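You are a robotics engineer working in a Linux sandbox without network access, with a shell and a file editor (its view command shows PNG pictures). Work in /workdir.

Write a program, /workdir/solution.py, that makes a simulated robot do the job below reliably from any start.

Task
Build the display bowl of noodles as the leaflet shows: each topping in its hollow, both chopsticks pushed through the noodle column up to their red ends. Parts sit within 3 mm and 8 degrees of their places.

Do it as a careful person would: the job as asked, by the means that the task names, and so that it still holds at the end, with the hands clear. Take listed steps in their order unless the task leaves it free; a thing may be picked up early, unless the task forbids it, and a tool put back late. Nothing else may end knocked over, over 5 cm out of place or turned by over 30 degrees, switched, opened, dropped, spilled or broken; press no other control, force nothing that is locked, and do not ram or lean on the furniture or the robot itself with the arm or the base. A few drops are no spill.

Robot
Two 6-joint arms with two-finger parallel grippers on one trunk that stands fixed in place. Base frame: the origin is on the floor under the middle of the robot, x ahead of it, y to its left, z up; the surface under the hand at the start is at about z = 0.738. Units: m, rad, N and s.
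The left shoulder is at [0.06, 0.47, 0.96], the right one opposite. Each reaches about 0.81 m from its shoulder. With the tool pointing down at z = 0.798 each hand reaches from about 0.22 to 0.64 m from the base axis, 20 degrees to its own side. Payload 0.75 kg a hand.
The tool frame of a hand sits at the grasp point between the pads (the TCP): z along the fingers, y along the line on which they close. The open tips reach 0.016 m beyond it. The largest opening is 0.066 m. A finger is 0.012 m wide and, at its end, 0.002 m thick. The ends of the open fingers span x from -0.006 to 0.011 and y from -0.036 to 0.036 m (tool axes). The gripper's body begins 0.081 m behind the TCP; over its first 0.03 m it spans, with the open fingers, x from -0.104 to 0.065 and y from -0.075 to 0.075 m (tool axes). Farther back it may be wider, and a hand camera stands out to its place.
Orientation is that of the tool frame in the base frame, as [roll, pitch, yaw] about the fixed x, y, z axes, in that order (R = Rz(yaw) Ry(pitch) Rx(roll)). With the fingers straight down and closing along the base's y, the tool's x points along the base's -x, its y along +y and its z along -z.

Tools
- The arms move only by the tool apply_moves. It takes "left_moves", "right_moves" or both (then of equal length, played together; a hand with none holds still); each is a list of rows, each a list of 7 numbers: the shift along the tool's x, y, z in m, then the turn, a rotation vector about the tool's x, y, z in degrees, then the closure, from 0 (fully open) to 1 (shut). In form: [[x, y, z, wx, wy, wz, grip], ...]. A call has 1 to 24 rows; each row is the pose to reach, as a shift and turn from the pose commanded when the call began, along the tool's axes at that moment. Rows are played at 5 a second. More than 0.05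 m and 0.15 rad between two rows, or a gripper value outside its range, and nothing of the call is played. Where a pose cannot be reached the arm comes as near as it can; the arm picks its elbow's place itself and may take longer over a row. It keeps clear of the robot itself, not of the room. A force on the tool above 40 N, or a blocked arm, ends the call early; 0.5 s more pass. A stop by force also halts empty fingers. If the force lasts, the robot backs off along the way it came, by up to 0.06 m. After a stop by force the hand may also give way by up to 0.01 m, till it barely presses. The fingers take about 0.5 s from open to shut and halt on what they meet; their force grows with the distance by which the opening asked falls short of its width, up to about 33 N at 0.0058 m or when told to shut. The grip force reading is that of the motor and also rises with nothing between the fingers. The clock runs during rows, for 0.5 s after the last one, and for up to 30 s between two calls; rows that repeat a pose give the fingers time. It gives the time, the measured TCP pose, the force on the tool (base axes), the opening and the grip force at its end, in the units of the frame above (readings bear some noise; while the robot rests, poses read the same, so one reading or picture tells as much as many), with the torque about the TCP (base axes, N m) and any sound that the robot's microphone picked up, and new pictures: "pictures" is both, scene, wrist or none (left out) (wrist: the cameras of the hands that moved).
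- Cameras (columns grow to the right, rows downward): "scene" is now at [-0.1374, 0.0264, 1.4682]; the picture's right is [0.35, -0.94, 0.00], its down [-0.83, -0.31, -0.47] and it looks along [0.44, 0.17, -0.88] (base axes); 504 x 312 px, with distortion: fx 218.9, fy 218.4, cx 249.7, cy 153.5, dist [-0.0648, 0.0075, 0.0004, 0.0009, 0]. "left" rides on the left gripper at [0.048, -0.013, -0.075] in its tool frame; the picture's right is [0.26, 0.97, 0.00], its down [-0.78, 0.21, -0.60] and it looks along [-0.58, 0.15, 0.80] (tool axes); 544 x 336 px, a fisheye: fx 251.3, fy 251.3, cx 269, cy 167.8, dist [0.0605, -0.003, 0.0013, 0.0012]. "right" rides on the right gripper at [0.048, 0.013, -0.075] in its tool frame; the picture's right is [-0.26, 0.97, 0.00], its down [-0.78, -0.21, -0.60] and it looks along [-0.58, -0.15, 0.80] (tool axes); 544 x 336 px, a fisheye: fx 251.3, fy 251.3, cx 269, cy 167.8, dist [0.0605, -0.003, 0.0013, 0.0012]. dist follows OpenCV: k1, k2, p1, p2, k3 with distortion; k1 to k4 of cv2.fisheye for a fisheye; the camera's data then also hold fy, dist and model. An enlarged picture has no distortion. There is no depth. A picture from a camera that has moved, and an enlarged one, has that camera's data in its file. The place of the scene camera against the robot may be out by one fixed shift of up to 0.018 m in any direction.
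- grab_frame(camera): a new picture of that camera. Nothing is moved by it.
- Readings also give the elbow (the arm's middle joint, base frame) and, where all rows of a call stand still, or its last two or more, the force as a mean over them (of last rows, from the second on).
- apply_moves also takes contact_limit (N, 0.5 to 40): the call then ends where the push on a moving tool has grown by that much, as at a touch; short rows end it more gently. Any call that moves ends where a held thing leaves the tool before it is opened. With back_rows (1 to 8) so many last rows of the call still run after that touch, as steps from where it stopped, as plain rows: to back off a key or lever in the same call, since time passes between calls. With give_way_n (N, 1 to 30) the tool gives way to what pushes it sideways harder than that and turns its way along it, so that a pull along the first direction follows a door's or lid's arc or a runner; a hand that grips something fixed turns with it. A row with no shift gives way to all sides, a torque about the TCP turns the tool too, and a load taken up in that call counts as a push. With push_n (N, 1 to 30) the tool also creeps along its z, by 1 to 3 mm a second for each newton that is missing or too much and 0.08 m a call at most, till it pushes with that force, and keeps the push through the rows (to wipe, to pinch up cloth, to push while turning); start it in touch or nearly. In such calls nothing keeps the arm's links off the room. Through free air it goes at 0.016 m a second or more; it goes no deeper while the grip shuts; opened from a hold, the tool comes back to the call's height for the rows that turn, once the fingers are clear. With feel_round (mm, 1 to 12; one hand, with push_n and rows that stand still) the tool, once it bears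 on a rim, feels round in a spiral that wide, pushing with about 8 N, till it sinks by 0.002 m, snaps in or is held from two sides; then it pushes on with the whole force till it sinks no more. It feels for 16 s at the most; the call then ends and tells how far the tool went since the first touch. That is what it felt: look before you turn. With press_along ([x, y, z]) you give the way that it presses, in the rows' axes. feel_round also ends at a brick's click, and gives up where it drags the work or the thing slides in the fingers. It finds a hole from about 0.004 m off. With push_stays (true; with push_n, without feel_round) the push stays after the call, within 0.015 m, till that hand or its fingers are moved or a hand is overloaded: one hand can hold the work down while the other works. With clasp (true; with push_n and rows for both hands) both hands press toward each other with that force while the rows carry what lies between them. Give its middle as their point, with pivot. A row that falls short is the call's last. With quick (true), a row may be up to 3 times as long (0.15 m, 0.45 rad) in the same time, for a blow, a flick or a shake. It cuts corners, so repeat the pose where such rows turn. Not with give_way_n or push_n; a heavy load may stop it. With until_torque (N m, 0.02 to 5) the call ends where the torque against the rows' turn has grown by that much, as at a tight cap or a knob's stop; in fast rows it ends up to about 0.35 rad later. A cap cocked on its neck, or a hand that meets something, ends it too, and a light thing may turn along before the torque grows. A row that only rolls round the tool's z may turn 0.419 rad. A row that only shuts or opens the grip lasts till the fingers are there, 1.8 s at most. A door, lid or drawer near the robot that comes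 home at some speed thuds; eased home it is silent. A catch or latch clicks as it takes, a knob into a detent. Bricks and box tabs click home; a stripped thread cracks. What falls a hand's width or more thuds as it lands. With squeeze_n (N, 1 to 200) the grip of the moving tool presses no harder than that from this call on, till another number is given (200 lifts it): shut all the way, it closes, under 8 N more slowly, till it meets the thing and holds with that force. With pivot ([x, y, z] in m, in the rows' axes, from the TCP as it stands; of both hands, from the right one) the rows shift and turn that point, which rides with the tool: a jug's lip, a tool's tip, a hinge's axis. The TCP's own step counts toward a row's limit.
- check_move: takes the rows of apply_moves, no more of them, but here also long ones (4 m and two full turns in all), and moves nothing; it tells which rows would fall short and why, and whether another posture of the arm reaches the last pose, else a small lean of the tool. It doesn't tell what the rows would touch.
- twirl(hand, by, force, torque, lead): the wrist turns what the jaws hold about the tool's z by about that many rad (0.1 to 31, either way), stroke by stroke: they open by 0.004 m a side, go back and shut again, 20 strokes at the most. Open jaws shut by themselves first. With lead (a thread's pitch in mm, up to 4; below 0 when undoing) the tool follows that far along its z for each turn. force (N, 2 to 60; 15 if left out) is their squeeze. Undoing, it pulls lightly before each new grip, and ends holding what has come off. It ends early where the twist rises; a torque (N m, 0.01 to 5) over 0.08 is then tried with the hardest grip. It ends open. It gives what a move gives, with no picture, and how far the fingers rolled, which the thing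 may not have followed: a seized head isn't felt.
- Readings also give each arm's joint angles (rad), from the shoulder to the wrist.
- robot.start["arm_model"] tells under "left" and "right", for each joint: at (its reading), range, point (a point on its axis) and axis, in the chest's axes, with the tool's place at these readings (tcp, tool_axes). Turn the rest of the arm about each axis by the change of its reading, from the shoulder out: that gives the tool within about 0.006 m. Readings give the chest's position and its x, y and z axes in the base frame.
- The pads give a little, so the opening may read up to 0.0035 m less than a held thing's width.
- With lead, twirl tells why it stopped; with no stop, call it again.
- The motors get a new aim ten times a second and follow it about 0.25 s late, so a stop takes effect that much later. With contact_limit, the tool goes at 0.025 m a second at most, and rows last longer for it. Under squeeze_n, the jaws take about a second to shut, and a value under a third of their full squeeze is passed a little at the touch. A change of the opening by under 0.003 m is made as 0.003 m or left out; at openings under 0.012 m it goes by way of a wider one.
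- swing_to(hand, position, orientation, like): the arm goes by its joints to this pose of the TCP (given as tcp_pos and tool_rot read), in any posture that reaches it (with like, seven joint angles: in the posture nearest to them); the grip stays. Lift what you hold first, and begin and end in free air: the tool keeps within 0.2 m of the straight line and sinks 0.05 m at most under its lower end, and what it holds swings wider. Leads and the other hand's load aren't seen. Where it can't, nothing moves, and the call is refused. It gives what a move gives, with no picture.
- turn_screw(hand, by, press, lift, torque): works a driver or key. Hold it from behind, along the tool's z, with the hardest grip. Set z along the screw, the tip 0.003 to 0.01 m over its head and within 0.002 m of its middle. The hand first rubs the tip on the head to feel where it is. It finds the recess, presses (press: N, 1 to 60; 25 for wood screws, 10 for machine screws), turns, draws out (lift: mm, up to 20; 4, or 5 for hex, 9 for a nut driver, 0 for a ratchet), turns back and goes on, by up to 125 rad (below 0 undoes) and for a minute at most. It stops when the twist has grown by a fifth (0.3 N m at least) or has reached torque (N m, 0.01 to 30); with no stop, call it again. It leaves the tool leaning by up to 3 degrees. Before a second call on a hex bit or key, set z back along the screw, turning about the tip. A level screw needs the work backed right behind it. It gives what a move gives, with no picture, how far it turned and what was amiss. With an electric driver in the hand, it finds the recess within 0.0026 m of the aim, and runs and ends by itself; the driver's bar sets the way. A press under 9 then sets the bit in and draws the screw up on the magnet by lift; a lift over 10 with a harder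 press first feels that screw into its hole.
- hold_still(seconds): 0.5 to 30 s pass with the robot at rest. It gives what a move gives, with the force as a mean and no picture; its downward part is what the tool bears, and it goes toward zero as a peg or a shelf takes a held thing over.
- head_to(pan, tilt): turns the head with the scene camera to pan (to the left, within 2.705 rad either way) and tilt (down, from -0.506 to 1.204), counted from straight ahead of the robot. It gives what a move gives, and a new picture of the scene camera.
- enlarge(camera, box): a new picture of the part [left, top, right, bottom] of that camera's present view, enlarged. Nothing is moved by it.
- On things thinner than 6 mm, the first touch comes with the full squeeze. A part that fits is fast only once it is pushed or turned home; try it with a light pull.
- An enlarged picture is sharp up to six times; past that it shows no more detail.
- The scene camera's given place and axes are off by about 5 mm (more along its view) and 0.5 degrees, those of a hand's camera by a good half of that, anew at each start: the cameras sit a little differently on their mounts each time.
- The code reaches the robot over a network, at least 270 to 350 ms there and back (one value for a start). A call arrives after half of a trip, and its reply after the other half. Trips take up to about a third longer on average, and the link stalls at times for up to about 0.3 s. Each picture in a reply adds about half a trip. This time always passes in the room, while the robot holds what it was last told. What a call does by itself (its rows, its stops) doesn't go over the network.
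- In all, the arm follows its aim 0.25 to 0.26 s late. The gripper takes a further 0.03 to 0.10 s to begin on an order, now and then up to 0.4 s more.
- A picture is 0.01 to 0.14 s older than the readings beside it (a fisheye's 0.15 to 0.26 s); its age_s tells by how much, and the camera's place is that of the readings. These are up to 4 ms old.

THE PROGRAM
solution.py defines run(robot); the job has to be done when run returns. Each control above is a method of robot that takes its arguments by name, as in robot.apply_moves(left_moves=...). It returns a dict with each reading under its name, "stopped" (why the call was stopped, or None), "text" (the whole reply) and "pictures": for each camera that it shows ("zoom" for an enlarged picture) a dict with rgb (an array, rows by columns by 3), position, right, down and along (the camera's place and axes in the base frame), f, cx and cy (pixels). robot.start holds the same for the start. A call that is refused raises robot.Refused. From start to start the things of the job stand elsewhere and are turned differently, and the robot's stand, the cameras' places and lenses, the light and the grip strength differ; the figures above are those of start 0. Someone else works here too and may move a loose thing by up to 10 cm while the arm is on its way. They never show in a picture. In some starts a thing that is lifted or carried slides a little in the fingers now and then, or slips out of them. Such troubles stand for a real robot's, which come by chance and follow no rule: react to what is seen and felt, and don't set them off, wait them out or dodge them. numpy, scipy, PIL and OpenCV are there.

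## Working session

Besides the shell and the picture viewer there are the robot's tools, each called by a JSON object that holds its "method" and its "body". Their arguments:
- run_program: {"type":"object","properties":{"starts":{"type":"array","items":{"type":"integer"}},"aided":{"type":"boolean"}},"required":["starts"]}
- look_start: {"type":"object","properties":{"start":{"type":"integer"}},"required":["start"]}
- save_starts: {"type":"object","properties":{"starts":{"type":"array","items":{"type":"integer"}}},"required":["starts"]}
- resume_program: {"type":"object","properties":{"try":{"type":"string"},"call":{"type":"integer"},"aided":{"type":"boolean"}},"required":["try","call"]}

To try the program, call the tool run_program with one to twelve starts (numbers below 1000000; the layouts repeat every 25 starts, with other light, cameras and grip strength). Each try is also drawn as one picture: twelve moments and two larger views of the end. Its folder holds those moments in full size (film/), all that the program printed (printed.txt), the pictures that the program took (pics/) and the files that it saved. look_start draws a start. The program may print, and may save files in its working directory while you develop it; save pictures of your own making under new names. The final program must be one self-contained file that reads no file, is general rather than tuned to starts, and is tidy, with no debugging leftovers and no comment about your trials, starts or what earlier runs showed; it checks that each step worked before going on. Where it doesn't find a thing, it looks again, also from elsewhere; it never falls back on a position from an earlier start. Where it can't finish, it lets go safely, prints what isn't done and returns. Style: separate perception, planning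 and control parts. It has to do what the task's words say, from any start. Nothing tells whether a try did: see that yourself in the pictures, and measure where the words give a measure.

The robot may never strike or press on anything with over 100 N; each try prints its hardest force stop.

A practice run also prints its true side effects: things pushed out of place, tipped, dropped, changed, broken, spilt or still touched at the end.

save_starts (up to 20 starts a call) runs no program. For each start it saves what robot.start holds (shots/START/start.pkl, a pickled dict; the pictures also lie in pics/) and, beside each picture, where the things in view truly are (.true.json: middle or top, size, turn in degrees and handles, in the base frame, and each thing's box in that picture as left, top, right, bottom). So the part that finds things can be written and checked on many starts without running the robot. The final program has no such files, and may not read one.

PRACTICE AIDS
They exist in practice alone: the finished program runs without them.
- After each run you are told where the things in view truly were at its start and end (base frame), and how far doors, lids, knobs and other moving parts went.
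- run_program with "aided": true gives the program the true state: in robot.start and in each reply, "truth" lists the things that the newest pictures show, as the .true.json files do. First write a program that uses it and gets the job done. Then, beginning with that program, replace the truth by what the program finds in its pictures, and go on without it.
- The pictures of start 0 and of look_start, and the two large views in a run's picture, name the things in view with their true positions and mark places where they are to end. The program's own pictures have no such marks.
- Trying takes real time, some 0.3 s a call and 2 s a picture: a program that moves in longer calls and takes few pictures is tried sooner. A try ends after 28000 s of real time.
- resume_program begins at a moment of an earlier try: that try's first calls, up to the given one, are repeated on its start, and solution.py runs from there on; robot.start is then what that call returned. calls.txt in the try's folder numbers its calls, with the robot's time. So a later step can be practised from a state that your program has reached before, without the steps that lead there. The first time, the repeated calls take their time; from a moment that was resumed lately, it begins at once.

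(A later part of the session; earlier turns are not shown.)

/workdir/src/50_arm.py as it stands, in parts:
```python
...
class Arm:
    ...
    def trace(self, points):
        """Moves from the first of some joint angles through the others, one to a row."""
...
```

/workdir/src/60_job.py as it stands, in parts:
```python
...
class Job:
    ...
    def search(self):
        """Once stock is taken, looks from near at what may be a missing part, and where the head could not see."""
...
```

{"method": "run_program", "body": {"starts": [94,119,95,245,270,46,47,48,49,74,88,89], "aided": false}}

```text
start 94: the program ran to its end; ended at 1283 s after 625 calls; force stops 0; side effects: none; picture: runs/042_start94/film.png
truly, at the start (base frame, m): red display bowl middle [0.415, 0.16, 0.78], turned -86.0 degrees; plastic pork slice middle [0.225, 0.516, 0.745], turned -86.0 degrees; plastic pork slice middle [0.236, 0.38, 0.745], turned 88.0 degrees; plastic pork slice middle [0.244, 0.653, 0.745], turned 23.0 degrees; plastic egg half middle [0.32, 0.482, 0.746], turned -44.0 degrees; plastic egg half middle [0.4, 0.631, 0.746], turned -3.0 degrees; plastic fish cake middle [0.216, 0.222, 0.745], turned -43.0 degrees; plastic fish cake middle [0.583, 0.262, 0.745], turned 6.0 degrees; plastic mushroom middle [0.392, 0.555, 0.748], turned 71.0 degrees; plastic sweetcorn heap middle [0.222, 0.148, 0.745], turned 149.0 degrees; plastic spring onion heap middle [0.319, -0.169, 0.745], turned 149.0 degrees; plastic bamboo shoot middle [0.247, -0.065, 0.746], turned -12.0 degrees; plastic bamboo shoot middle [0.334, -0.047, 0.746], turned -19.0 degrees; plastic seaweed sheet middle [0.477, 0.403, 0.775], turned -97.0 degrees; plastic seaweed sheet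 middle [0.486, 0.483, 0.775], turned -97.0 degrees; plastic noodle column middle [0.43, -0.319, 0.803], turned -149.0 degrees
truly, at the end (base frame, m): red display bowl middle [0.314, 0.098, 0.78], turned -78.0 degrees; plastic pork slice middle [0.302, 0.184, 0.811], turned -154.0 degrees; plastic pork slice middle [0.227, 0.09, 0.811], turned 68.0 degrees; plastic pork slice middle [0.246, 0.152, 0.811], turned 24.0 degrees; plastic egg half middle [0.255, 0.035, 0.812], turned 47.0 degrees; plastic egg half middle [0.3, 0.013, 0.812], turned 82.0 degrees; plastic fish cake middle [0.289, 0.072, 0.811], turned -95.0 degrees; plastic fish cake middle [0.281, 0.119, 0.811], turned -27.0 degrees; plastic mushroom middle [0.361, 0.174, 0.814], turned 17.0 degrees; plastic sweetcorn heap middle [0.357, 0.019, 0.811], turned 118.0 degrees; plastic butter cube middle [0.357, 0.019, 0.822], turned -61.0 degrees; plastic spring onion heap middle [0.385, 0.06, 0.811], turned 61.0 degrees; plastic bamboo shoot middle [0.373, 0.102, 0.812], turned 12.0 degrees; plastic bamboo shoot middle [0.367, 0.132, 0.812], turned -169.0 degrees; plastic seaweed sheet middle [0.414, 0.091, 0.823], turned -94.0 degrees; plastic seaweed sheet middle [0.402, 0.145, 0.823], turned 118.0 degrees
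Done: all parts sit in their places.;  calls 625 t 1282.4 real 2487

start 119: the program ran to its end; ended at 1266 s after 604 calls; force stops 0; side effects: none; picture: runs/042_start119/film.png
truly, at the start (base frame, m): red display bowl middle [0.415, 0.16, 0.78], turned -86.0 degrees; plastic pork slice middle [0.225, 0.516, 0.745], turned -86.0 degrees; plastic pork slice middle [0.236, 0.38, 0.745], turned 88.0 degrees; plastic pork slice middle [0.243, 0.653, 0.745], turned 23.0 degrees; plastic egg half middle [0.32, 0.482, 0.746], turned -44.0 degrees; plastic egg half middle [0.4, 0.631, 0.746], turned -3.0 degrees; plastic fish cake middle [0.216, 0.222, 0.745], turned -43.0 degrees; plastic fish cake middle [0.583, 0.262, 0.745], turned 6.0 degrees; plastic mushroom middle [0.392, 0.555, 0.748], turned 71.0 degrees; plastic sweetcorn heap middle [0.222, 0.148, 0.745], turned 149.0 degrees; plastic spring onion heap middle [0.319, -0.169, 0.745], turned 149.0 degrees; plastic bamboo shoot middle [0.247, -0.065, 0.746], turned -12.0 degrees; plastic bamboo shoot middle [0.334, -0.047, 0.746], turned -19.0 degrees; plastic seaweed sheet middle [0.477, 0.403, 0.775], turned -97.0 degrees; plastic seaweed sheet middle [0.486, 0.483, 0.775], turned -97.0 degrees; plastic noodle column middle [0.43, -0.319, 0.803], turned -149.0 degrees
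truly, at the end (base frame, m): red display bowl middle [0.315, 0.066, 0.78], turned -84.0 degrees; plastic pork slice middle [0.313, 0.153, 0.811], turned -134.0 degrees; plastic pork slice middle [0.252, 0.127, 0.811], turned 40.0 degrees; plastic pork slice middle [0.228, 0.067, 0.811], turned -27.0 degrees; plastic egg half middle [0.291, -0.016, 0.812], turned 74.0 degrees; plastic egg half middle [0.249, 0.01, 0.812], turned 40.0 degrees; plastic fish cake middle [0.287, 0.043, 0.811], turned -100.0 degrees; plastic fish cake middle [0.285, 0.089, 0.811], turned -33.0 degrees; plastic mushroom middle [0.369, 0.136, 0.814], turned 11.0 degrees; plastic sweetcorn heap middle [0.349, -0.017, 0.811], turned -68.0 degrees; plastic butter cube middle [0.349, -0.017, 0.822], turned 113.0 degrees; plastic spring onion heap middle [0.381, 0.021, 0.811], turned 146.0 degrees; plastic bamboo shoot middle [0.37, 0.093, 0.812], turned 6.0 degrees; plastic bamboo shoot middle [0.374, 0.064, 0.812], turned -174.0 degrees; plastic seaweed sheet middle [0.411, 0.049, 0.823], turned -100.0 degrees; plastic seaweed sheet middle [0.407, 0.103, 0.823], turned -68.0 degrees
Done: all parts sit in their places.;  calls 604 t 1265.8 real 2552

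start 95: the program ran to its end; ended at 1907 s after 867 calls; force stops 0; side effects: none; picture: runs/042_start95/film.png
truly, at the start (base frame, m): red display bowl middle [0.477, 0.151, 0.79], turned -85.0 degrees; plastic pork slice middle [0.321, 0.374, 0.756], turned -54.0 degrees; plastic pork slice middle [0.4, 0.492, 0.756], turned 138.0 degrees; plastic pork slice middle [0.29, 0.572, 0.756], turned 25.0 degrees; plastic egg half middle [0.664, 0.118, 0.757], turned -7.0 degrees; plastic egg half middle [0.519, 0.591, 0.757], turned 108.0 degrees; plastic fish cake middle [0.597, 0.383, 0.756], turned -43.0 degrees; plastic fish cake middle [0.682, 0.264, 0.756], turned 63.0 degrees; plastic mushroom middle [0.495, 0.345, 0.758], turned -102.0 degrees; plastic sweetcorn heap middle [0.553, -0.043, 0.756], turned 138.0 degrees; plastic butter cube middle [0.621, -0.013, 0.756], turned 171.0 degrees; plastic spring onion heap middle [0.463, -0.182, 0.756], turned 35.0 degrees; plastic bamboo shoot middle [0.347, -0.283, 0.756], turned 110.0 degrees; plastic bamboo shoot middle [0.688, -0.1, 0.756], turned 104.0 degrees; plastic seaweed sheet middle [0.687, 0.358, 0.786], turned -88.0 degrees; plastic seaweed sheet middle [0.684, 0.438, 0.786], turned -88.0 degrees
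truly, at the end (base frame, m): red display bowl middle [0.367, 0.061, 0.79], turned -70.0 degrees; plastic pork slice middle [0.343, 0.144, 0.822], turned 30.0 degrees; plastic pork slice middle [0.283, 0.04, 0.822], turned 75.0 degrees; plastic pork slice middle [0.292, 0.105, 0.822], turned 32.0 degrees; plastic egg half middle [0.317, -0.009, 0.823], turned 55.0 degrees; plastic egg half middle [0.365, -0.025, 0.823], turned 89.0 degrees; plastic fish cake middle [0.332, 0.076, 0.822], turned -109.0 degrees; plastic fish cake middle [0.346, 0.032, 0.822], turned 117.0 degrees; plastic mushroom middle [0.402, 0.143, 0.824], turned -125.0 degrees; plastic sweetcorn heap middle [0.421, -0.009, 0.822], turned 37.0 degrees; plastic butter cube middle [0.421, -0.009, 0.833], turned 127.0 degrees; plastic spring onion heap middle [0.443, 0.034, 0.822], turned -20.0 degrees; plastic bamboo shoot middle [0.414, 0.101, 0.822], turned 20.0 degrees; plastic seaweed sheet middle [0.448, 0.119, 0.834], turned -53.0 degrees; plastic seaweed sheet middle [0.468, 0.068, 0.834], turned -86.0 degrees; plastic noodle column middle [0.374, 0.064, 0.865], turned -70.0 degrees
Looking again: the bamboo shoot cannot be taken as it lies.; Looking again: the fish cake is not where it was.; Looking again: stopped in row 6 (left hand): the held thing left the tool; the commanded pose is now the measu; Looking again: the butter cube cannot be taken as it lies.; Looking again: the chopstick is not in up to its red end.; Done: all parts sit in their places.;  calls 867 t 1906.7 real 3700

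start 245: the program ran to its end; ended at 1677 s after 734 calls; force stops 0; side effects: none; picture: runs/042_start245/film.png
truly, at the start (base frame, m): red display bowl middle [0.477, 0.151, 0.79], turned -85.0 degrees; plastic pork slice middle [0.321, 0.374, 0.756], turned -54.0 degrees; plastic pork slice middle [0.4, 0.492, 0.756], turned 138.0 degrees; plastic pork slice middle [0.291, 0.572, 0.756], turned 25.0 degrees; plastic egg half middle [0.519, 0.591, 0.757], turned 108.0 degrees; plastic fish cake middle [0.597, 0.382, 0.756], turned -43.0 degrees; plastic fish cake middle [0.682, 0.264, 0.756], turned 63.0 degrees; plastic mushroom middle [0.495, 0.345, 0.758], turned -102.0 degrees; plastic sweetcorn heap middle [0.553, -0.043, 0.756], turned 138.0 degrees; plastic butter cube middle [0.621, -0.013, 0.756], turned 171.0 degrees; plastic spring onion heap middle [0.463, -0.182, 0.756], turned 35.0 degrees; plastic bamboo shoot middle [0.347, -0.283, 0.756], turned 110.0 degrees; plastic bamboo shoot middle [0.687, -0.101, 0.756], turned 104.0 degrees; plastic seaweed sheet middle [0.687, 0.358, 0.786], turned -88.0 degrees; plastic seaweed sheet middle [0.684, 0.438, 0.786], turned -88.0 degrees; plastic noodle column middle [0.449, -0.05, 0.813], turned 113.0 degrees
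truly, at the end (base frame, m): red display bowl middle [0.372, 0.034, 0.79], turned -83.0 degrees; plastic pork slice middle [0.308, 0.093, 0.822], turned -117.0 degrees; plastic pork slice middle [0.285, 0.032, 0.822], turned 84.0 degrees; plastic pork slice middle [0.367, 0.12, 0.822], turned -66.0 degrees; plastic egg half middle [0.308, -0.024, 0.823], turned 42.0 degrees; plastic egg half middle [0.351, -0.05, 0.823], turned 76.0 degrees; plastic fish cake middle [0.341, 0.056, 0.822], turned -99.0 degrees; plastic fish cake middle [0.345, 0.01, 0.822], turned 104.0 degrees; plastic mushroom middle [0.424, 0.106, 0.824], turned -145.0 degrees; plastic sweetcorn heap middle [0.408, -0.046, 0.822], turned -67.0 degrees; plastic butter cube middle [0.409, -0.046, 0.833], turned 113.0 degrees; plastic spring onion heap middle [0.44, -0.01, 0.822], turned 147.0 degrees; plastic bamboo shoot middle [0.427, 0.063, 0.822], turned 7.0 degrees; plastic bamboo shoot middle [0.43, 0.034, 0.822], turned -173.0 degrees; plastic seaweed sheet middle [0.465, 0.074, 0.834], turned -67.0 degrees; plastic seaweed sheet middle [0.471, 0.018, 0.834], turned -99.0 degrees
Looking again: the bamboo shoot is not where it was.; Looking again: the bamboo shoot cannot be taken as it lies.; Looking again: the bamboo shoot cannot be taken as it lies.; Done: all parts sit in their places.;  calls 734 t 1676.3 real 3160

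start 270: the program ran to its end; ended at 1600 s after 679 calls; force stops 0; side effects: none; picture: runs/042_start270/film.png
truly, at the start (base frame, m): red display bowl middle [0.477, 0.151, 0.79], turned -85.0 degrees; plastic pork slice middle [0.321, 0.374, 0.756], turned -54.0 degrees; plastic pork slice middle [0.4, 0.492, 0.756], turned 138.0 degrees; plastic pork slice middle [0.29, 0.572, 0.756], turned 25.0 degrees; plastic egg half middle [0.519, 0.591, 0.757], turned 108.0 degrees; plastic fish cake middle [0.597, 0.383, 0.756], turned -43.0 degrees; plastic fish cake middle [0.682, 0.264, 0.756], turned 63.0 degrees; plastic mushroom middle [0.495, 0.345, 0.758], turned -102.0 degrees; plastic sweetcorn heap middle [0.553, -0.043, 0.756], turned 138.0 degrees; plastic butter cube middle [0.621, -0.013, 0.756], turned 171.0 degrees; plastic spring onion heap middle [0.463, -0.182, 0.756], turned 35.0 degrees; plastic bamboo shoot middle [0.347, -0.283, 0.756], turned 110.0 degrees; plastic bamboo shoot middle [0.688, -0.1, 0.756], turned 104.0 degrees; plastic seaweed sheet middle [0.687, 0.358, 0.786], turned -88.0 degrees; plastic seaweed sheet middle [0.684, 0.438, 0.786], turned -88.0 degrees; plastic noodle column middle [0.449, -0.05, 0.813], turned 113.0 degrees
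truly, at the end (base frame, m): red display bowl middle [0.37, 0.025, 0.79], turned -83.0 degrees; plastic pork slice middle [0.308, 0.085, 0.822], turned -26.0 degrees; plastic pork slice middle [0.284, 0.024, 0.822], turned 62.0 degrees; plastic pork slice middle [0.367, 0.112, 0.822], turned 44.0 degrees; plastic egg half middle [0.306, -0.033, 0.823], turned 42.0 degrees; plastic egg half middle [0.349, -0.058, 0.823], turned 76.0 degrees; plastic fish cake middle [0.343, 0.001, 0.822], turned -99.0 degrees; plastic fish cake middle [0.34, 0.047, 0.822], turned 36.0 degrees; plastic mushroom middle [0.423, 0.097, 0.824], turned -116.0 degrees; plastic sweetcorn heap middle [0.407, -0.056, 0.822], turned 24.0 degrees; plastic butter cube middle [0.407, -0.055, 0.833], turned 114.0 degrees; plastic spring onion heap middle [0.439, -0.019, 0.822], turned 146.0 degrees; plastic bamboo shoot middle [0.425, 0.053, 0.822], turned -173.0 degrees; plastic seaweed sheet middle [0.464, 0.063, 0.834], turned -67.0 degrees; plastic seaweed sheet middle [0.468, 0.008, 0.834], turned -99.0 degrees; plastic noodle column middle [0.378, 0.027, 0.865], turned 97.0 degrees
Looking again: the bamboo shoot cannot be taken as it lies.; Looking again: the bamboo shoot cannot be taken as it lies.; Looking again: the egg half is not where it was.; Done: all parts sit in their places.;  calls 679 t 1600.2 real 2899

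start 46: the program ran to its end; ended at 1209 s after 551 calls; force stops 0; side effects: none; picture: runs/042_start46/film.png
truly, at the start (base frame, m): red display bowl middle [0.403, 0.105, 0.78], turned 162.0 degrees; plastic pork slice middle [0.417, 0.398, 0.746], turned 173.0 degrees; plastic pork slice middle [0.468, 0.465, 0.746], turned 15.0 degrees; plastic pork slice middle [0.556, 0.577, 0.746], turned 49.0 degrees; plastic egg half middle [0.626, 0.199, 0.747], turned -79.0 degrees; plastic egg half middle [0.373, 0.55, 0.747], turned -80.0 degrees; plastic fish cake middle [0.431, 0.302, 0.746], turned 42.0 degrees; plastic fish cake middle [0.596, 0.067, 0.746], turned 149.0 degrees; plastic mushroom middle [0.362, 0.323, 0.748], turned -97.0 degrees; plastic sweetcorn heap middle [0.498, -0.121, 0.746], turned 177.0 degrees; plastic butter cube middle [0.265, -0.319, 0.746], turned -27.0 degrees; plastic spring onion heap middle [0.311, -0.203, 0.746], turned -49.0 degrees; plastic bamboo shoot middle [0.638, -0.103, 0.746], turned 171.0 degrees; plastic bamboo shoot middle [0.298, -0.132, 0.746], turned -94.0 degrees; plastic seaweed sheet middle [0.588, 0.312, 0.776], turned -92.0 degrees; plastic seaweed sheet middle [0.591, 0.392, 0.776], turned -92.0 degrees
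truly, at the end (base frame, m): red display bowl middle [0.348, 0.034, 0.78], turned -93.0 degrees; plastic pork slice middle [0.358, 0.12, 0.812], turned 148.0 degrees; plastic pork slice middle [0.262, 0.047, 0.812], turned -81.0 degrees; plastic pork slice middle [0.295, 0.103, 0.812], turned -12.0 degrees; plastic egg half middle [0.275, -0.011, 0.813], turned 32.0 degrees; plastic egg half middle [0.313, -0.045, 0.813], turned 66.0 degrees; plastic fish cake middle [0.317, 0.015, 0.812], turned 4.0 degrees; plastic fish cake middle [0.321, 0.062, 0.812], turned 32.0 degrees; plastic mushroom middle [0.412, 0.096, 0.814], turned -109.0 degrees; plastic sweetcorn heap middle [0.37, -0.051, 0.812], turned -166.0 degrees; plastic butter cube middle [0.37, -0.05, 0.823], turned 14.0 degrees; plastic spring onion heap middle [0.407, -0.02, 0.812], turned 137.0 degrees; plastic bamboo shoot middle [0.407, 0.054, 0.812], turned -3.0 degrees; plastic seaweed sheet middle [0.445, 0.057, 0.824], turned -77.0 degrees; plastic seaweed sheet middle [0.443, 0.003, 0.824], turned -109.0 degrees; plastic noodle column middle [0.355, 0.034, 0.855], turned 87.0 degrees
Looking again: the fingers met something at the egg half.; Done: all parts sit in their places.;  calls 551 t 1208.9 real 2494

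start 47: the program ran to its end; ended at 1332 s after 658 calls; force stops 0; side effects: none; picture: runs/042_start47/film.png
truly, at the start (base frame, m): red display bowl middle [0.55, 0.008, 0.788], turned -92.0 degrees; plastic pork slice middle [0.44, 0.494, 0.753], turned 159.0 degrees; plastic pork slice middle [0.561, 0.486, 0.753], turned -108.0 degrees; plastic pork slice middle [0.337, 0.467, 0.753], turned 112.0 degrees; plastic egg half middle [0.41, 0.353, 0.754], turned -171.0 degrees; plastic egg half middle [0.594, 0.391, 0.754], turned 41.0 degrees; plastic fish cake middle [0.693, 0.181, 0.753], turned -97.0 degrees; plastic fish cake middle [0.33, 0.213, 0.753], turned -17.0 degrees; plastic mushroom middle [0.331, 0.131, 0.756], turned 180.0 degrees; plastic sweetcorn heap middle [0.625, -0.176, 0.753], turned 1.0 degrees; plastic butter cube middle [0.692, -0.219, 0.753], turned 19.0 degrees; plastic spring onion heap middle [0.349, -0.087, 0.753], turned -174.0 degrees; plastic bamboo shoot middle [0.347, -0.195, 0.754], turned 12.0 degrees; plastic bamboo shoot middle [0.305, -0.347, 0.754], turned -87.0 degrees; plastic seaweed sheet middle [0.564, 0.225, 0.783], turned -82.0 degrees; plastic seaweed sheet middle [0.553, 0.305, 0.783], turned -82.0 degrees
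truly, at the end (base frame, m): red display bowl middle [0.386, 0.045, 0.788], turned -82.0 degrees; plastic pork slice middle [0.299, 0.041, 0.819], turned 110.0 degrees; plastic pork slice middle [0.38, 0.131, 0.819], turned -158.0 degrees; plastic pork slice middle [0.322, 0.103, 0.819], turned 64.0 degrees; plastic egg half middle [0.323, -0.014, 0.82], turned 43.0 degrees; plastic egg half middle [0.366, -0.039, 0.82], turned 76.0 degrees; plastic fish cake middle [0.354, 0.067, 0.819], turned 149.0 degrees; plastic fish cake middle [0.359, 0.021, 0.819], turned -53.0 degrees; plastic mushroom middle [0.438, 0.117, 0.822], turned 171.0 degrees; plastic sweetcorn heap middle [0.424, -0.035, 0.819], turned -66.0 degrees; plastic butter cube middle [0.424, -0.034, 0.83], turned 114.0 degrees; plastic spring onion heap middle [0.455, 0.002, 0.819], turned 57.0 degrees; plastic bamboo shoot middle [0.44, 0.075, 0.82], turned -172.0 degrees; plastic bamboo shoot middle [0.445, 0.045, 0.82], turned 7.0 degrees; plastic seaweed sheet middle [0.476, 0.084, 0.831], turned 114.0 degrees; plastic seaweed sheet middle [0.486, 0.031, 0.831], turned 82.0 degrees
Looking again: the fish cake does not go in.; Done: all parts sit in their places.;  calls 658 t 1331.6 real 2551

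start 48: the program ran to its end; ended at 1294 s after 615 calls; force stops 0; side effects: none; picture: runs/042_start48/film.png
truly, at the start (base frame, m): red display bowl middle [0.52, 0.186, 0.785], turned -85.0 degrees; plastic pork slice middle [0.429, 0.499, 0.751], turned -27.0 degrees; plastic pork slice middle [0.597, 0.68, 0.751], turned 27.0 degrees; plastic pork slice middle [0.303, 0.564, 0.751], turned 165.0 degrees; plastic egg half middle [0.33, 0.377, 0.752], turned 147.0 degrees; plastic egg half middle [0.716, 0.424, 0.752], turned 69.0 degrees; plastic fish cake middle [0.541, 0.408, 0.751], turned -93.0 degrees; plastic fish cake middle [0.368, 0.589, 0.751], turned 173.0 degrees; plastic mushroom middle [0.33, 0.283, 0.753], turned -156.0 degrees; plastic sweetcorn heap middle [0.504, -0.006, 0.75], turned 79.0 degrees; plastic butter cube middle [0.415, -0.027, 0.75], turned -176.0 degrees; plastic spring onion heap middle [0.459, -0.082, 0.75], turned 45.0 degrees; plastic bamboo shoot middle [0.457, -0.153, 0.751], turned -135.0 degrees; plastic bamboo shoot middle [0.508, -0.28, 0.751], turned 31.0 degrees; plastic seaweed sheet middle [0.611, 0.455, 0.78], turned -75.0 degrees; plastic seaweed sheet middle [0.59, 0.532, 0.78], turned -75.0 degrees
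truly, at the end (base frame, m): red display bowl middle [0.398, 0.034, 0.785], turned -87.0 degrees; plastic pork slice middle [0.4, 0.121, 0.817], turned -96.0 degrees; plastic pork slice middle [0.339, 0.098, 0.817], turned 129.0 degrees; plastic pork slice middle [0.312, 0.038, 0.817], turned 104.0 degrees; plastic egg half middle [0.331, -0.019, 0.817], turned 38.0 degrees; plastic egg half middle [0.372, -0.047, 0.817], turned 72.0 degrees; plastic fish cake middle [0.369, 0.058, 0.817], turned -126.0 degrees; plastic fish cake middle [0.369, 0.013, 0.817], turned 100.0 degrees; plastic mushroom middle [0.456, 0.102, 0.819], turned -172.0 degrees; plastic sweetcorn heap middle [0.429, -0.049, 0.816], turned -70.0 degrees; plastic butter cube middle [0.429, -0.049, 0.827], turned -160.0 degrees; plastic spring onion heap middle [0.463, -0.015, 0.817], turned 143.0 degrees; plastic bamboo shoot middle [0.455, 0.059, 0.817], turned -177.0 degrees; plastic bamboo shoot middle [0.457, 0.029, 0.817], turned -177.0 degrees; plastic seaweed sheet middle [0.492, 0.066, 0.828], turned 109.0 degrees; plastic seaweed sheet middle [0.494, 0.012, 0.828], turned 77.0 degrees
Done: all parts sit in their places.;  calls 615 t 1294.1 real 2495

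start 49: the program ran to its end; ended at 1320 s after 620 calls; force stops 0; side effects: none; picture: runs/042_start49/film.png
truly, at the start (base frame, m): red display bowl middle [0.439, 0.097, 0.774], turned -97.0 degrees; plastic pork slice middle [0.333, 0.314, 0.739], turned -40.0 degrees; plastic pork slice middle [0.739, 0.457, 0.739], turned -82.0 degrees; plastic pork slice middle [0.427, 0.424, 0.739], turned 77.0 degrees; plastic egg half middle [0.507, 0.418, 0.74], turned 42.0 degrees; plastic fish cake middle [0.372, 0.528, 0.739], turned -8.0 degrees; plastic fish cake middle [0.4, 0.295, 0.739], turned -25.0 degrees; plastic mushroom middle [0.495, 0.29, 0.742], turned -107.0 degrees; plastic sweetcorn heap middle [0.605, -0.014, 0.739], turned -87.0 degrees; plastic butter cube middle [0.265, 0.026, 0.739], turned 50.0 degrees; plastic spring onion heap middle [0.367, -0.289, 0.739], turned -27.0 degrees; plastic bamboo shoot middle [0.311, -0.074, 0.74], turned -66.0 degrees; plastic bamboo shoot middle [0.327, -0.136, 0.74], turned 122.0 degrees; plastic seaweed sheet middle [0.59, 0.284, 0.769], turned -101.0 degrees; plastic seaweed sheet middle [0.605, 0.363, 0.769], turned -101.0 degrees; plastic noodle column middle [0.612, -0.244, 0.797], turned 132.0 degrees
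truly, at the end (base frame, m): red display bowl middle [0.362, 0.042, 0.774], turned -85.0 degrees; plastic pork slice middle [0.275, 0.043, 0.805], turned -75.0 degrees; plastic pork slice middle [0.361, 0.128, 0.805], turned 65.0 degrees; plastic pork slice middle [0.301, 0.104, 0.805], turned 108.0 degrees; plastic egg half middle [0.295, -0.014, 0.806], turned 40.0 degrees; plastic egg half middle [0.338, -0.041, 0.806], turned 73.0 degrees; plastic fish cake middle [0.331, 0.065, 0.805], turned -79.0 degrees; plastic fish cake middle [0.333, 0.02, 0.805], turned -79.0 degrees; plastic mushroom middle [0.417, 0.111, 0.808], turned -125.0 degrees; plastic sweetcorn heap middle [0.395, -0.04, 0.805], turned 112.0 degrees; plastic butter cube middle [0.394, -0.04, 0.816], turned 112.0 degrees; plastic spring onion heap middle [0.428, -0.005, 0.805], turned 145.0 degrees; plastic bamboo shoot middle [0.418, 0.069, 0.806], turned 5.0 degrees; plastic bamboo shoot middle [0.42, 0.038, 0.806], turned -175.0 degrees; plastic seaweed sheet middle [0.455, 0.077, 0.817], turned -69.0 degrees; plastic seaweed sheet middle [0.46, 0.021, 0.817], turned -101.0 degrees
Looking again: stopped in row 10 (left hand): the held thing left the tool; the commanded pose is now the meas; Done: all parts sit in their places.;  calls 620 t 1319.7 real 2669

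start 74: the program ran to its end; ended at 2794 s after 1077 calls; force stops 0; side effects: none; picture: runs/042_start74/film.png
truly, at the start (base frame, m): red display bowl middle [0.439, 0.097, 0.774], turned -97.0 degrees; plastic pork slice middle [0.333, 0.314, 0.739], turned -40.0 degrees; plastic pork slice middle [0.739, 0.457, 0.739], turned -82.0 degrees; plastic pork slice middle [0.427, 0.424, 0.739], turned 77.0 degrees; plastic egg half middle [0.507, 0.418, 0.74], turned 42.0 degrees; plastic fish cake middle [0.372, 0.528, 0.739], turned -8.0 degrees; plastic fish cake middle [0.4, 0.295, 0.739], turned -25.0 degrees; plastic mushroom middle [0.495, 0.29, 0.742], turned -107.0 degrees; plastic sweetcorn heap middle [0.605, -0.014, 0.739], turned -87.0 degrees; plastic butter cube middle [0.265, 0.026, 0.739], turned 50.0 degrees; plastic spring onion heap middle [0.367, -0.289, 0.739], turned -27.0 degrees; plastic bamboo shoot middle [0.311, -0.074, 0.74], turned -66.0 degrees; plastic bamboo shoot middle [0.327, -0.136, 0.74], turned 122.0 degrees; plastic seaweed sheet middle [0.59, 0.284, 0.769], turned -101.0 degrees; plastic seaweed sheet middle [0.605, 0.363, 0.769], turned -101.0 degrees; plastic noodle column middle [0.612, -0.244, 0.797], turned 132.0 degrees
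truly, at the end (base frame, m): red display bowl middle [0.363, 0.01, 0.774], turned -88.0 degrees; plastic pork slice middle [0.277, 0.016, 0.805], turned -74.0 degrees; plastic pork slice middle [0.306, 0.075, 0.805], turned 85.0 degrees; plastic pork slice middle [0.367, 0.097, 0.805], turned 16.0 degrees; plastic egg half middle [0.294, -0.041, 0.806], turned 37.0 degrees; plastic egg half middle [0.336, -0.071, 0.806], turned 71.0 degrees; plastic fish cake middle [0.335, 0.035, 0.805], turned -82.0 degrees; plastic fish cake middle [0.334, -0.011, 0.805], turned -60.0 degrees; plastic mushroom middle [0.422, 0.077, 0.808], turned -128.0 degrees; plastic sweetcorn heap middle [0.393, -0.074, 0.805], turned -161.0 degrees; plastic butter cube middle [0.393, -0.075, 0.816], turned -71.0 degrees; plastic spring onion heap middle [0.427, -0.04, 0.805], turned 142.0 degrees; plastic bamboo shoot middle [0.422, 0.004, 0.806], turned 2.0 degrees; plastic bamboo shoot middle [0.421, 0.034, 0.806], turned -178.0 degrees; plastic seaweed sheet middle [0.458, 0.04, 0.817], turned -72.0 degrees; plastic seaweed sheet middle [0.46, -0.014, 0.817], turned -104.0 degrees
Looking again: the bamboo shoot cannot be taken as it lies.; Looking again: the bamboo shoot cannot be taken as it lies.; Looking again: the bamboo shoot cannot be taken as it lies.; Looking again: the bamboo shoot cannot be taken as it lies.; Stopped: the bamboo shoot cannot be taken as it lies.; Not done: bamboo shoot.;  calls 1077 t 2793.7 real 5300

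start 88: the program ran to its end; ended at 1327 s after 658 calls; force stops 0; side effects: none; picture: runs/042_start88/film.png
truly, at the start (base frame, m): red display bowl middle [0.576, -0.166, 0.778], turned 103.0 degrees; plastic pork slice middle [0.32, -0.034, 0.743], turned -30.0 degrees; plastic pork slice middle [0.396, 0.206, 0.743], turned -148.0 degrees; plastic pork slice middle [0.509, 0.139, 0.743], turned 69.0 degrees; plastic egg half middle [0.293, 0.27, 0.744], turned 59.0 degrees; plastic egg half middle [0.618, 0.259, 0.744], turned -25.0 degrees; plastic fish cake middle [0.48, 0.071, 0.743], turned -78.0 degrees; plastic fish cake middle [0.396, 0.119, 0.743], turned -158.0 degrees; plastic mushroom middle [0.324, 0.101, 0.746], turned -70.0 degrees; plastic sweetcorn heap middle [0.461, -0.527, 0.743], turned -156.0 degrees; plastic butter cube middle [0.704, -0.42, 0.743], turned -9.0 degrees; plastic spring onion heap middle [0.5, -0.617, 0.743], turned 123.0 degrees; plastic bamboo shoot middle [0.501, -0.389, 0.744], turned 163.0 degrees; plastic bamboo shoot middle [0.445, -0.469, 0.744], turned -160.0 degrees; plastic seaweed sheet middle [0.592, 0.048, 0.773], turned -86.0 degrees; plastic seaweed sheet middle [0.586, 0.127, 0.773], turned -86.0 degrees
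truly, at the end (base frame, m): red display bowl middle [0.355, 0.023, 0.778], turned -80.0 degrees; plastic pork slice middle [0.269, 0.016, 0.809], turned 86.0 degrees; plastic pork slice middle [0.346, 0.109, 0.809], turned -152.0 degrees; plastic pork slice middle [0.289, 0.078, 0.809], turned 1.0 degrees; plastic egg half middle [0.339, -0.062, 0.81], turned 79.0 degrees; plastic egg half middle [0.295, -0.038, 0.81], turned 45.0 degrees; plastic fish cake middle [0.323, 0.043, 0.809], turned 39.0 degrees; plastic fish cake middle [0.33, -0.003, 0.809], turned 174.0 degrees; plastic mushroom middle [0.404, 0.097, 0.812], turned -52.0 degrees; plastic sweetcorn heap middle [0.396, -0.056, 0.809], turned -63.0 degrees; plastic butter cube middle [0.397, -0.055, 0.82], turned 117.0 degrees; plastic spring onion heap middle [0.426, -0.017, 0.809], turned 60.0 degrees; plastic bamboo shoot middle [0.408, 0.054, 0.81], turned 10.0 degrees; plastic bamboo shoot middle [0.414, 0.026, 0.81], turned -170.0 degrees; plastic seaweed sheet middle [0.445, 0.066, 0.821], turned -64.0 degrees; plastic seaweed sheet middle [0.455, 0.013, 0.821], turned -95.0 degrees
Done: all parts sit in their places.;  calls 658 t 1326.5 real 2575

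start 89: the program ran to its end; ended at 1123 s after 522 calls; force stops 0; side effects: none; picture: runs/042_start89/film.png
truly, at the start (base frame, m): red display bowl middle [0.423, 0.007, 0.786], turned -87.0 degrees; plastic pork slice middle [0.423, 0.257, 0.752], turned 147.0 degrees; plastic pork slice middle [0.528, 0.497, 0.752], turned 24.0 degrees; plastic pork slice middle [0.437, 0.391, 0.752], turned -11.0 degrees; plastic egg half middle [0.687, 0.212, 0.753], turned -13.0 degrees; plastic egg half middle [0.675, 0.422, 0.753], turned -155.0 degrees; plastic fish cake middle [0.449, 0.483, 0.752], turned 152.0 degrees; plastic fish cake middle [0.614, 0.122, 0.752], turned 19.0 degrees; plastic mushroom middle [0.501, 0.342, 0.754], turned -33.0 degrees; plastic sweetcorn heap middle [0.372, -0.271, 0.752], turned 23.0 degrees; plastic butter cube middle [0.405, -0.417, 0.752], turned 164.0 degrees; plastic spring onion heap middle [0.614, -0.255, 0.752], turned -51.0 degrees; plastic bamboo shoot middle [0.274, -0.37, 0.752], turned 114.0 degrees; plastic bamboo shoot middle [0.498, -0.476, 0.752], turned -37.0 degrees; plastic seaweed sheet middle [0.604, 0.244, 0.782], turned -93.0 degrees; plastic seaweed sheet middle [0.608, 0.324, 0.782], turned -93.0 degrees
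truly, at the end (base frame, m): red display bowl middle [0.366, 0.044, 0.786], turned -87.0 degrees; plastic pork slice middle [0.368, 0.131, 0.818], turned 146.0 degrees; plastic pork slice middle [0.279, 0.049, 0.818], turned 15.0 degrees; plastic pork slice middle [0.307, 0.108, 0.818], turned -55.0 degrees; plastic egg half middle [0.339, -0.038, 0.819], turned 72.0 degrees; plastic egg half middle [0.298, -0.009, 0.819], turned 38.0 degrees; plastic fish cake middle [0.337, 0.023, 0.818], turned 77.0 degrees; plastic fish cake middle [0.337, 0.068, 0.818], turned -103.0 degrees; plastic mushroom middle [0.424, 0.112, 0.82], turned -59.0 degrees; plastic sweetcorn heap middle [0.397, -0.039, 0.818], turned 20.0 degrees; plastic butter cube middle [0.397, -0.038, 0.829], turned -160.0 degrees; plastic spring onion heap middle [0.431, -0.005, 0.818], turned -37.0 degrees; plastic bamboo shoot middle [0.425, 0.039, 0.818], turned 3.0 degrees; plastic bamboo shoot middle [0.423, 0.069, 0.818], turned -177.0 degrees; plastic seaweed sheet middle [0.463, 0.021, 0.83], turned -103.0 degrees; plastic seaweed sheet middle [0.461, 0.077, 0.83], turned -71.0 degrees
Done: all parts sit in their places.;  calls 522 t 1122.6 real 2273
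```

```bash
cd /workdir; cp -r src src_042; grep -n "Looking\|Stopped" runs/042_start74/trace.txt | cut -c1-110 | head -14; N=$(grep -n "Looking again: the bamboo" runs/042_start74/trace.txt | head -1 | cut -d: -f1); sed -n "$((N-14)),$((N+30))p" runs/042_start74/trace.txt | sed 's/   */ /g' | cut -c1-130
```

```text
162:Looking again: the sweetcorn cannot be taken as it lies.
165:Looking again: the sweetcorn cannot be taken as it lies.
177:Looking again: the fingers did not get the sweetcorn.
420:Looking again: the bamboo shoot does not sit in its hollow.
451:Looking again: the bamboo shoot cannot be taken as it lies.
478:Looking again: the bamboo shoot cannot be taken as it lies.
505:Looking again: the bamboo shoot cannot be taken as it lies.
538:Looking again: the bamboo shoot cannot be taken as it lies.
646:Looking again: the bamboo shoot cannot be taken as it lies.
673:Looking again: the bamboo shoot cannot be taken as it lies.
700:Looking again: the bamboo shoot cannot be taken as it lies.
733:Stopped: the bamboo shoot cannot be taken as it lies.
[723] threaded 0.83 (0.3 -0.1 -0.4 0.0 1.6 0.3)
[725] head bowl [358.53 18.72] -87.9
[725] seated fish cake 0.91 (-0.0 0.4 -0.1 -0.0 -0.0 -0.2)
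[725] seated fish cake 0.92 (0.1 0.4 -0.1 -0.0 -0.0 -0.1)
[725] seated bamboo shoot 0.37 (-0.2 0.9 -0.2 -0.0 -0.1 -0.7)
[728] bowl (129, '(-0.1 0.3 -0.4 0.1 -0.1 -0.0)')
[730] bowl (164, '(0.2 -0.9 -0.1 -0.1 -0.1 -0.0)')
[730] seated bamboo shoot 0.76 (0.6 -0.1 0.1 -0.0 0.0 0.6)
[730] askew 0.78 (0.5 -0.3 -0.1 -0.8 0.7 0.6)
[730] seated bamboo shoot 0.00 (1.0 -0.0 0.0 0.0 0.0 0.0)
[736] bowl (142, '(0.8 -1.0 -0.3 -0.1 0.0 -0.0)')
[738] bowl (133, '(-0.5 -0.0 0.1 0.0 0.1 -0.1)')
[738] seated bamboo shoot 0.59 (-0.4 1.2 -0.1 -0.2 -0.1 0.2)
[738] askew 0.70 (-0.4 3.8 -0.6 19.0 -0.4 0.3)
Looking again: the bamboo shoot does not sit in its hollow.
[743] head bowl [358.53 18.72] -87.9
[750] missing [] 905 [347, 254]
[752] head bowl [358.52 18.72] -87.9
[752] seated fish cake 0.91 (-0.0 0.4 -0.1 -0.0 -0.0 -0.2)
[752] seated fish cake 0.92 (0.1 0.4 -0.1 -0.0 -0.0 -0.1)
[752] seated bamboo shoot 0.40 (-1.1 -0.2 -0.1 0.0 -0.0 -1.7)
[755] bowl (128, '(-0.4 0.2 -0.7 0.1 -0.0 0.1)')
[757] bowl (161, '(-0.2 -0.2 -0.7 0.2 0.0 -0.0)')
[757] seated bamboo shoot 0.76 (0.7 -0.1 0.1 -0.0 0.0 0.6)
[757] askew 0.81 (0.3 -0.2 -0.2 -0.5 1.4 0.6)
[757] seated egg half 0.88 (0.1 0.0 0.1 -0.0 -0.0 -0.8)
[757] seated egg half 0.85 (0.5 -0.2 -0.1 -0.0 -0.0 0.0)
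[757] seated pork slice 0.82 (0.3 -0.1 -0.1 0.0 -0.0 0.0)
[757] seated pork slice 0.84 (0.1 -0.0 0.0 0.0 -0.0 0.0)
[757] seated pork slice 0.83 (0.1 -0.1 -0.0 -0.0 0.0 0.1)
[757] seated sweetcorn 0.67 (0.9 0.5 0.1 -0.0 0.0 0.0)
[757] seated spring onion 0.67 (0.5 0.4 0.1 -0.0 0.0 0.2)
[757] seated mushroom 0.61 (0.5 -0.6 -0.2 -0.0 -0.0 -0.2)
[757] seated seaweed sheet 0.90 (0.6 -0.4 -0.0 -0.2 -0.7 0.5)
[757] seated seaweed sheet 0.90 (-0.3 0.7 -0.1 0.5 0.3 -0.3)
[757] seated noodle column 0.57 (-0.0 1.0 -0.0 0.3 0.0 -0.2)
[757] seated butter cube 0.44 (0.1 0.5 0.0 -0.0 0.0 0.8)
[762] bowl (146, '(-0.4 -0.7 0.1 0.1 0.1 -0.0)')
[764] bowl (124, '(-0.1 -1.2 -0.5 0.1 0.1 -0.1)')
[764] seated butter cube 0.81 (-0.2 0.9 0.3 0.0 0.0 -0.1)
[764] askew 0.81 (-0.1 1.1 0.4 0.5 -0.3 -0.2)
[767] column (358.1 18.5) (-0.6 -0.0 0.1 -0.2 0.1 -0.1) [7.1, -3.3, 3.9]
[767] threaded 0.84 (0.4 -0.3 -0.3 -0.1 1.5 0.4)
[768] column (358.6 18.6) (-0.7 -0.1 0.1 -0.1 0.1 -0.1) [7.1, -3.3, 3.9]
[768] threaded 0.83 (0.4 -0.2 -0.2 0.0 1.5 0.4)
```

```bash
cd /workdir; for d in runs/042_*; do echo -n "${d#runs/042_start}: "; grep threaded $d/trace.txt | tail -2 | awk '{printf "%s %s  ", $3, $4}'; echo; done; grep -n "def shows_seated" -B1 -A16 src/38_eyes.py; grep -n "def find_seated" -A26 src/38_eyes.py; grep -n "def holds" -A8 src/20_kit.py
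```

```text
119: 0.85 (0.3  0.89 (-0.1  
245: 0.81 (0.1  0.87 (0.1  
270: 0.89 (0.0  0.84 (0.4  
46: 0.74 (0.2  0.81 (0.3  
47: 0.82 (0.0  0.87 (0.1  
48: 0.83 (0.2  0.83 (0.3  
49: 0.86 (0.0  0.82 (0.1  
74: 0.86 (0.2  0.83 (0.4  
88: 0.81 (-0.2  0.76 (-0.1  
89: 0.84 (0.2  0.85 (0.2  
94: 0.82 (0.4  0.88 (0.2  
95: 0.85 (-0.3  0.85 (0.1  
46-
47:def shows_seated(view, scene, seat):
48-    """Whether a view shows a part where it was seated."""
49-    thing = Thing(seat.kind, scene.bowl @ scene.seated[seat])
50-    others = replace(scene, seated={each: pose for each, pose in scene.seated.items() if each is not seat})
51-    return find_seated([view], seat, thing.pose, others.screen(thing)).support > 0.45
52-
53-
54-def find_column(view, scene, things=()):
55-    """The pose of the column, which leans in its socket when it is pushed; its light cap tells its top lines apart."""
56-    def fit(tilts):
57-        leeway = np.r_[np.full(3, 0.5 * MM), np.full(3, 1 * DEG)]
58-        return search_edges([view], COLUMN.shape, [home @ leaning(COLUMN, tilt) for tilt in tilts],
59-                            shift_grid(0.5 * MM, 0.5 * MM, FLAT_AXES), 0.6 * MM, leeway, hidden)
60-
61-    def merit(found):
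62-        cap = view.colours(view.project(moved(found.pose, COLUMN_CAP))[None], rough=True)[0, :, :2].mean(1)
63-        return found.support + 0.3 * np.log(np.percentile(cap, 20) + 30)
37:def find_seated(views, seat, home, hidden):
38-    """The fit of a part within the play of its seat."""
39-    rocking = seat.rocking
40-    tilts = shift_grid(rocking, rocking / 3, FLAT_AXES) if rocking > 1 * DEG else np.zeros((1, 3))
41-    starts = [home @ pose_of(rotation=turn(tilt)) for tilt in tilts]
42-    leeway = np.r_[np.full(3, 0.5 * MM), rocking / 2, rocking / 2, 2 * DEG]
43-    shifts = shift_grid(1 * MM, 0.5 * MM, FLAT_AXES)
44-    return search_edges(views, seat.kind.shape, starts, shifts, 0.5 * MM, leeway, hidden)
45-
46-
47-def shows_seated(view, scene, seat):
48-    """Whether a view shows a part where it was seated."""
49-    thing = Thing(seat.kind, scene.bowl @ scene.seated[seat])
50-    others = replace(scene, seated={each: pose for each, pose in scene.seated.items() if each is not seat})
51-    return find_seated([view], seat, thing.pose, others.screen(thing)).support > 0.45
52-
53-
54-def find_column(view, scene, things=()):
55-    """The pose of the column, which leans in its socket when it is pushed; its light cap tells its top lines apart."""
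56-    def fit(tilts):
57-        leeway = np.r_[np.full(3, 0.5 * MM), np.full(3, 1 * DEG)]
58-        return search_edges([view], COLUMN.shape, [home @ leaning(COLUMN, tilt) for tilt in tilts],
59-                            shift_grid(0.5 * MM, 0.5 * MM, FLAT_AXES), 0.6 * MM, leeway, hidden)
60-
61-    def merit(found):
62-        cap = view.colours(view.project(moved(found.pose, COLUMN_CAP))[None], rough=True)[0, :, :2].mean(1)
63-        return found.support + 0.3 * np.log(np.percentile(cap, 20) + 30)
186:    def holds(self, pose):
187-        """Whether a part at a pose about its home is all the way in."""
188-        return length(pose[:2, 3]) < (self.play + 2) * MM and pose[2, 3] < 1.4 * MM
189-
190-    @property
191-    def outline(self):
192-        return moved(self.mouth, at_height(grown(self.kind.outline, self.play), 0) * MM)[:, :2] / MM
193-
194-
```

```bash
cd /workdir; python3 mont.py /tmp/m.png 4 0.7 runs/042_start74/v0738_seated0.jpg runs/042_start74/v0738_seated1.jpg runs/042_start74/v0730_seated0.jpg runs/042_start74/v0730_seated1.jpg; grep -n "def find_askew" -A14 src/38_eyes.py; grep -n "class Fit" -A18 src/32_edges.py; grep -n "def screen" -A14 src/28_scene.py; python3 - <<'E'
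import glob,re
n=0
for f in sorted(glob.glob('runs/0[34]*/trace.txt')):
    if int(f[5:8]) not in (30,35,40,42): continue
    prev=''; 
    for l in open(f):
        if ' askew ' in l and ' seated ' in prev:
            n+=1
            a=re.search(r'seated (.*) (\S+) \(([^)]*)\)',prev); b=re.search(r'askew (\S+) \(([^)]*)\)',l)
            v=[float(x) for x in b[2].split()]
            if float(b[1])-float(a[2])>0.045 or float(a[2])<0.56: print(f[5:17],l.split()[0],a[1],a[2],b[1],b[2])
        prev=l
print(n)
E
```

```text
89:def find_askew(views, thing, hidden):
90-    """The fit of a thing that may lie tilted and a little off, from two views or more."""
91-    shape, middle = thing.kind.shape, pose_of(thing.kind.shape.middle)
92-    step = min(3 * MM / shape.radius, 8 * DEG)
93-    starts = [turned_in_place(thing.kind, thing.pose, tilt) for tilt in shift_grid(2 * step, step, FLAT_AXES)]
94-    leeway = np.r_[np.full(3, 5 * MM), np.full(3, 5 * DEG)]
95-    shifts = shift_grid(7 * MM, 1 * MM, np.eye(3))
96-    return search_edges(views, shape, starts, shifts, 0.8 * MM, leeway, hidden, pivot=middle)
97-
98-
99-class Head:
100-    """Looks over the table with the head camera, which stays where it is first turned."""
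101-    ASPECT = 126 / 78
102-    BOWL_LEEWAY = np.r_[50 * MM, 50 * MM, 0.5 * MM, 0.1 * DEG, 0.1 * DEG, 10 * DEG]
103-
6:class Fit:
7-    """A pose, and how well the picture bears it out."""
8-    pose: np.ndarray
9-    support: float
10-
11-    def unless(self, rival):
12-        """This fit, unless a rival is clearly better."""
13-        return rival if rival.support > self.support + 0.05 else self
14-
15-
16-def shown_points(view, shape, pose, count=220, hidden=None):
17-    """Points on the lines of a shape that a view shows, with the lines' directions."""
18-    eye = moved(inverse(pose), view.eye)
19-    lines = shape.lines(eye)
20-    sizes = length(lines[:, 1] - lines[:, 0])
21-    ends = np.cumsum(sizes)
22-    for crowd in (3, 30):
23-        run = (np.arange(count * crowd) + 0.5) * ends[-1] / (count * crowd)
24-        line = np.searchsorted(ends, run)
121:    def screen(self, thing, reach=10 * MM):
122-        """A test of which points of a thing the other things hide from a view."""
123-        return in_the_way(self.solids([thing]), thing.middle, thing.kind.shape.radius + reach)
124-
125-    def remoteness(self, kind, spots):
126-        """From 0 to 1, how far spots lie from where a part of a kind went missing."""
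127-        return np.clip(length(spots[..., :2] - self.lost.get(kind, np.full(3, 9.0))[:2]) / 0.25 - 0.4, 0, 1)
128-
129-    def missing(self, kind):
130-        """How many things of a kind are neither in the bowl nor known to be on the table."""
131-        return kind.count - sum(each.kind is kind for each in itertools.chain(self.loose, self.seated))
132-
133-
134-def in_the_way(solids, middle, radius):
135-    """A test of which points within a radius of a middle are hidden from a view by solids."""
030_start43/ [154] bamboo shoot 0.73 0.78 -0.4 -0.3 -2.0 2.8 2.7 0.7
030_start43/ [176] bamboo shoot 0.75 0.80 -0.7 0.6 -0.8 4.2 1.4 -0.3
035_start52/ [124] bamboo shoot 0.67 0.72 -0.8 -1.0 -0.9 -3.5 3.2 -0.4
035_start52/ [426] bamboo shoot 0.72 0.77 1.3 0.1 -1.0 -1.5 -3.6 0.2
035_start53/ [482] bamboo shoot 0.78 0.83 0.5 -0.3 -0.7 -0.4 -1.2 -1.0
035_start59/ [158] bamboo shoot 0.69 0.75 -0.7 0.5 -0.7 4.2 2.1 0.8
035_start59/ [449] butter cube 0.59 0.81 -3.0 0.7 3.0 2.0 22.6 -0.9
035_start59/ [527] seaweed sheet 0.59 0.68 6.0 4.4 -0.4 4.1 -6.4 3.8
040_start69/ [705] bamboo shoot 0.68 0.76 1.3 0.5 -1.4 0.1 -3.1 -0.1
042_start46/ [437] bamboo shoot 0.64 0.70 -0.8 -2.2 -0.5 -12.0 1.5 -0.1
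042_start49/ [615] bamboo shoot 0.77 0.82 -0.6 -0.2 -0.1 1.2 2.0 -0.0
042_start74/ [738] bamboo shoot 0.59 0.70 -0.4 3.8 -0.6 19.0 -0.4 0.3
042_start74/ [757] bamboo shoot 0.76 0.81 0.3 -0.2 -0.2 -0.5 1.4 0.6
042_start74/ [806] bamboo shoot 0.75 0.81 0.3 0.1 -0.3 1.0 1.1 0.7
042_start74/ [864] bamboo shoot 0.76 0.82 0.4 -0.2 -0.2 -0.5 1.1 0.5
042_start74/ [1014] bamboo shoot 0.72 0.81 0.3 -0.1 -0.2 -0.2 1.4 0.6
042_start74/ [1035] bamboo shoot 0.74 0.80 0.4 -0.9 -0.5 -3.3 0.7 0.6
042_start74/ [1056] bamboo shoot 0.73 0.80 0.2 -0.3 -0.5 -0.6 1.5 0.5
042_start89/ [401] bamboo shoot 0.74 0.81 0.4 -0.8 -0.6 -2.1 -0.7 0.5
724
```

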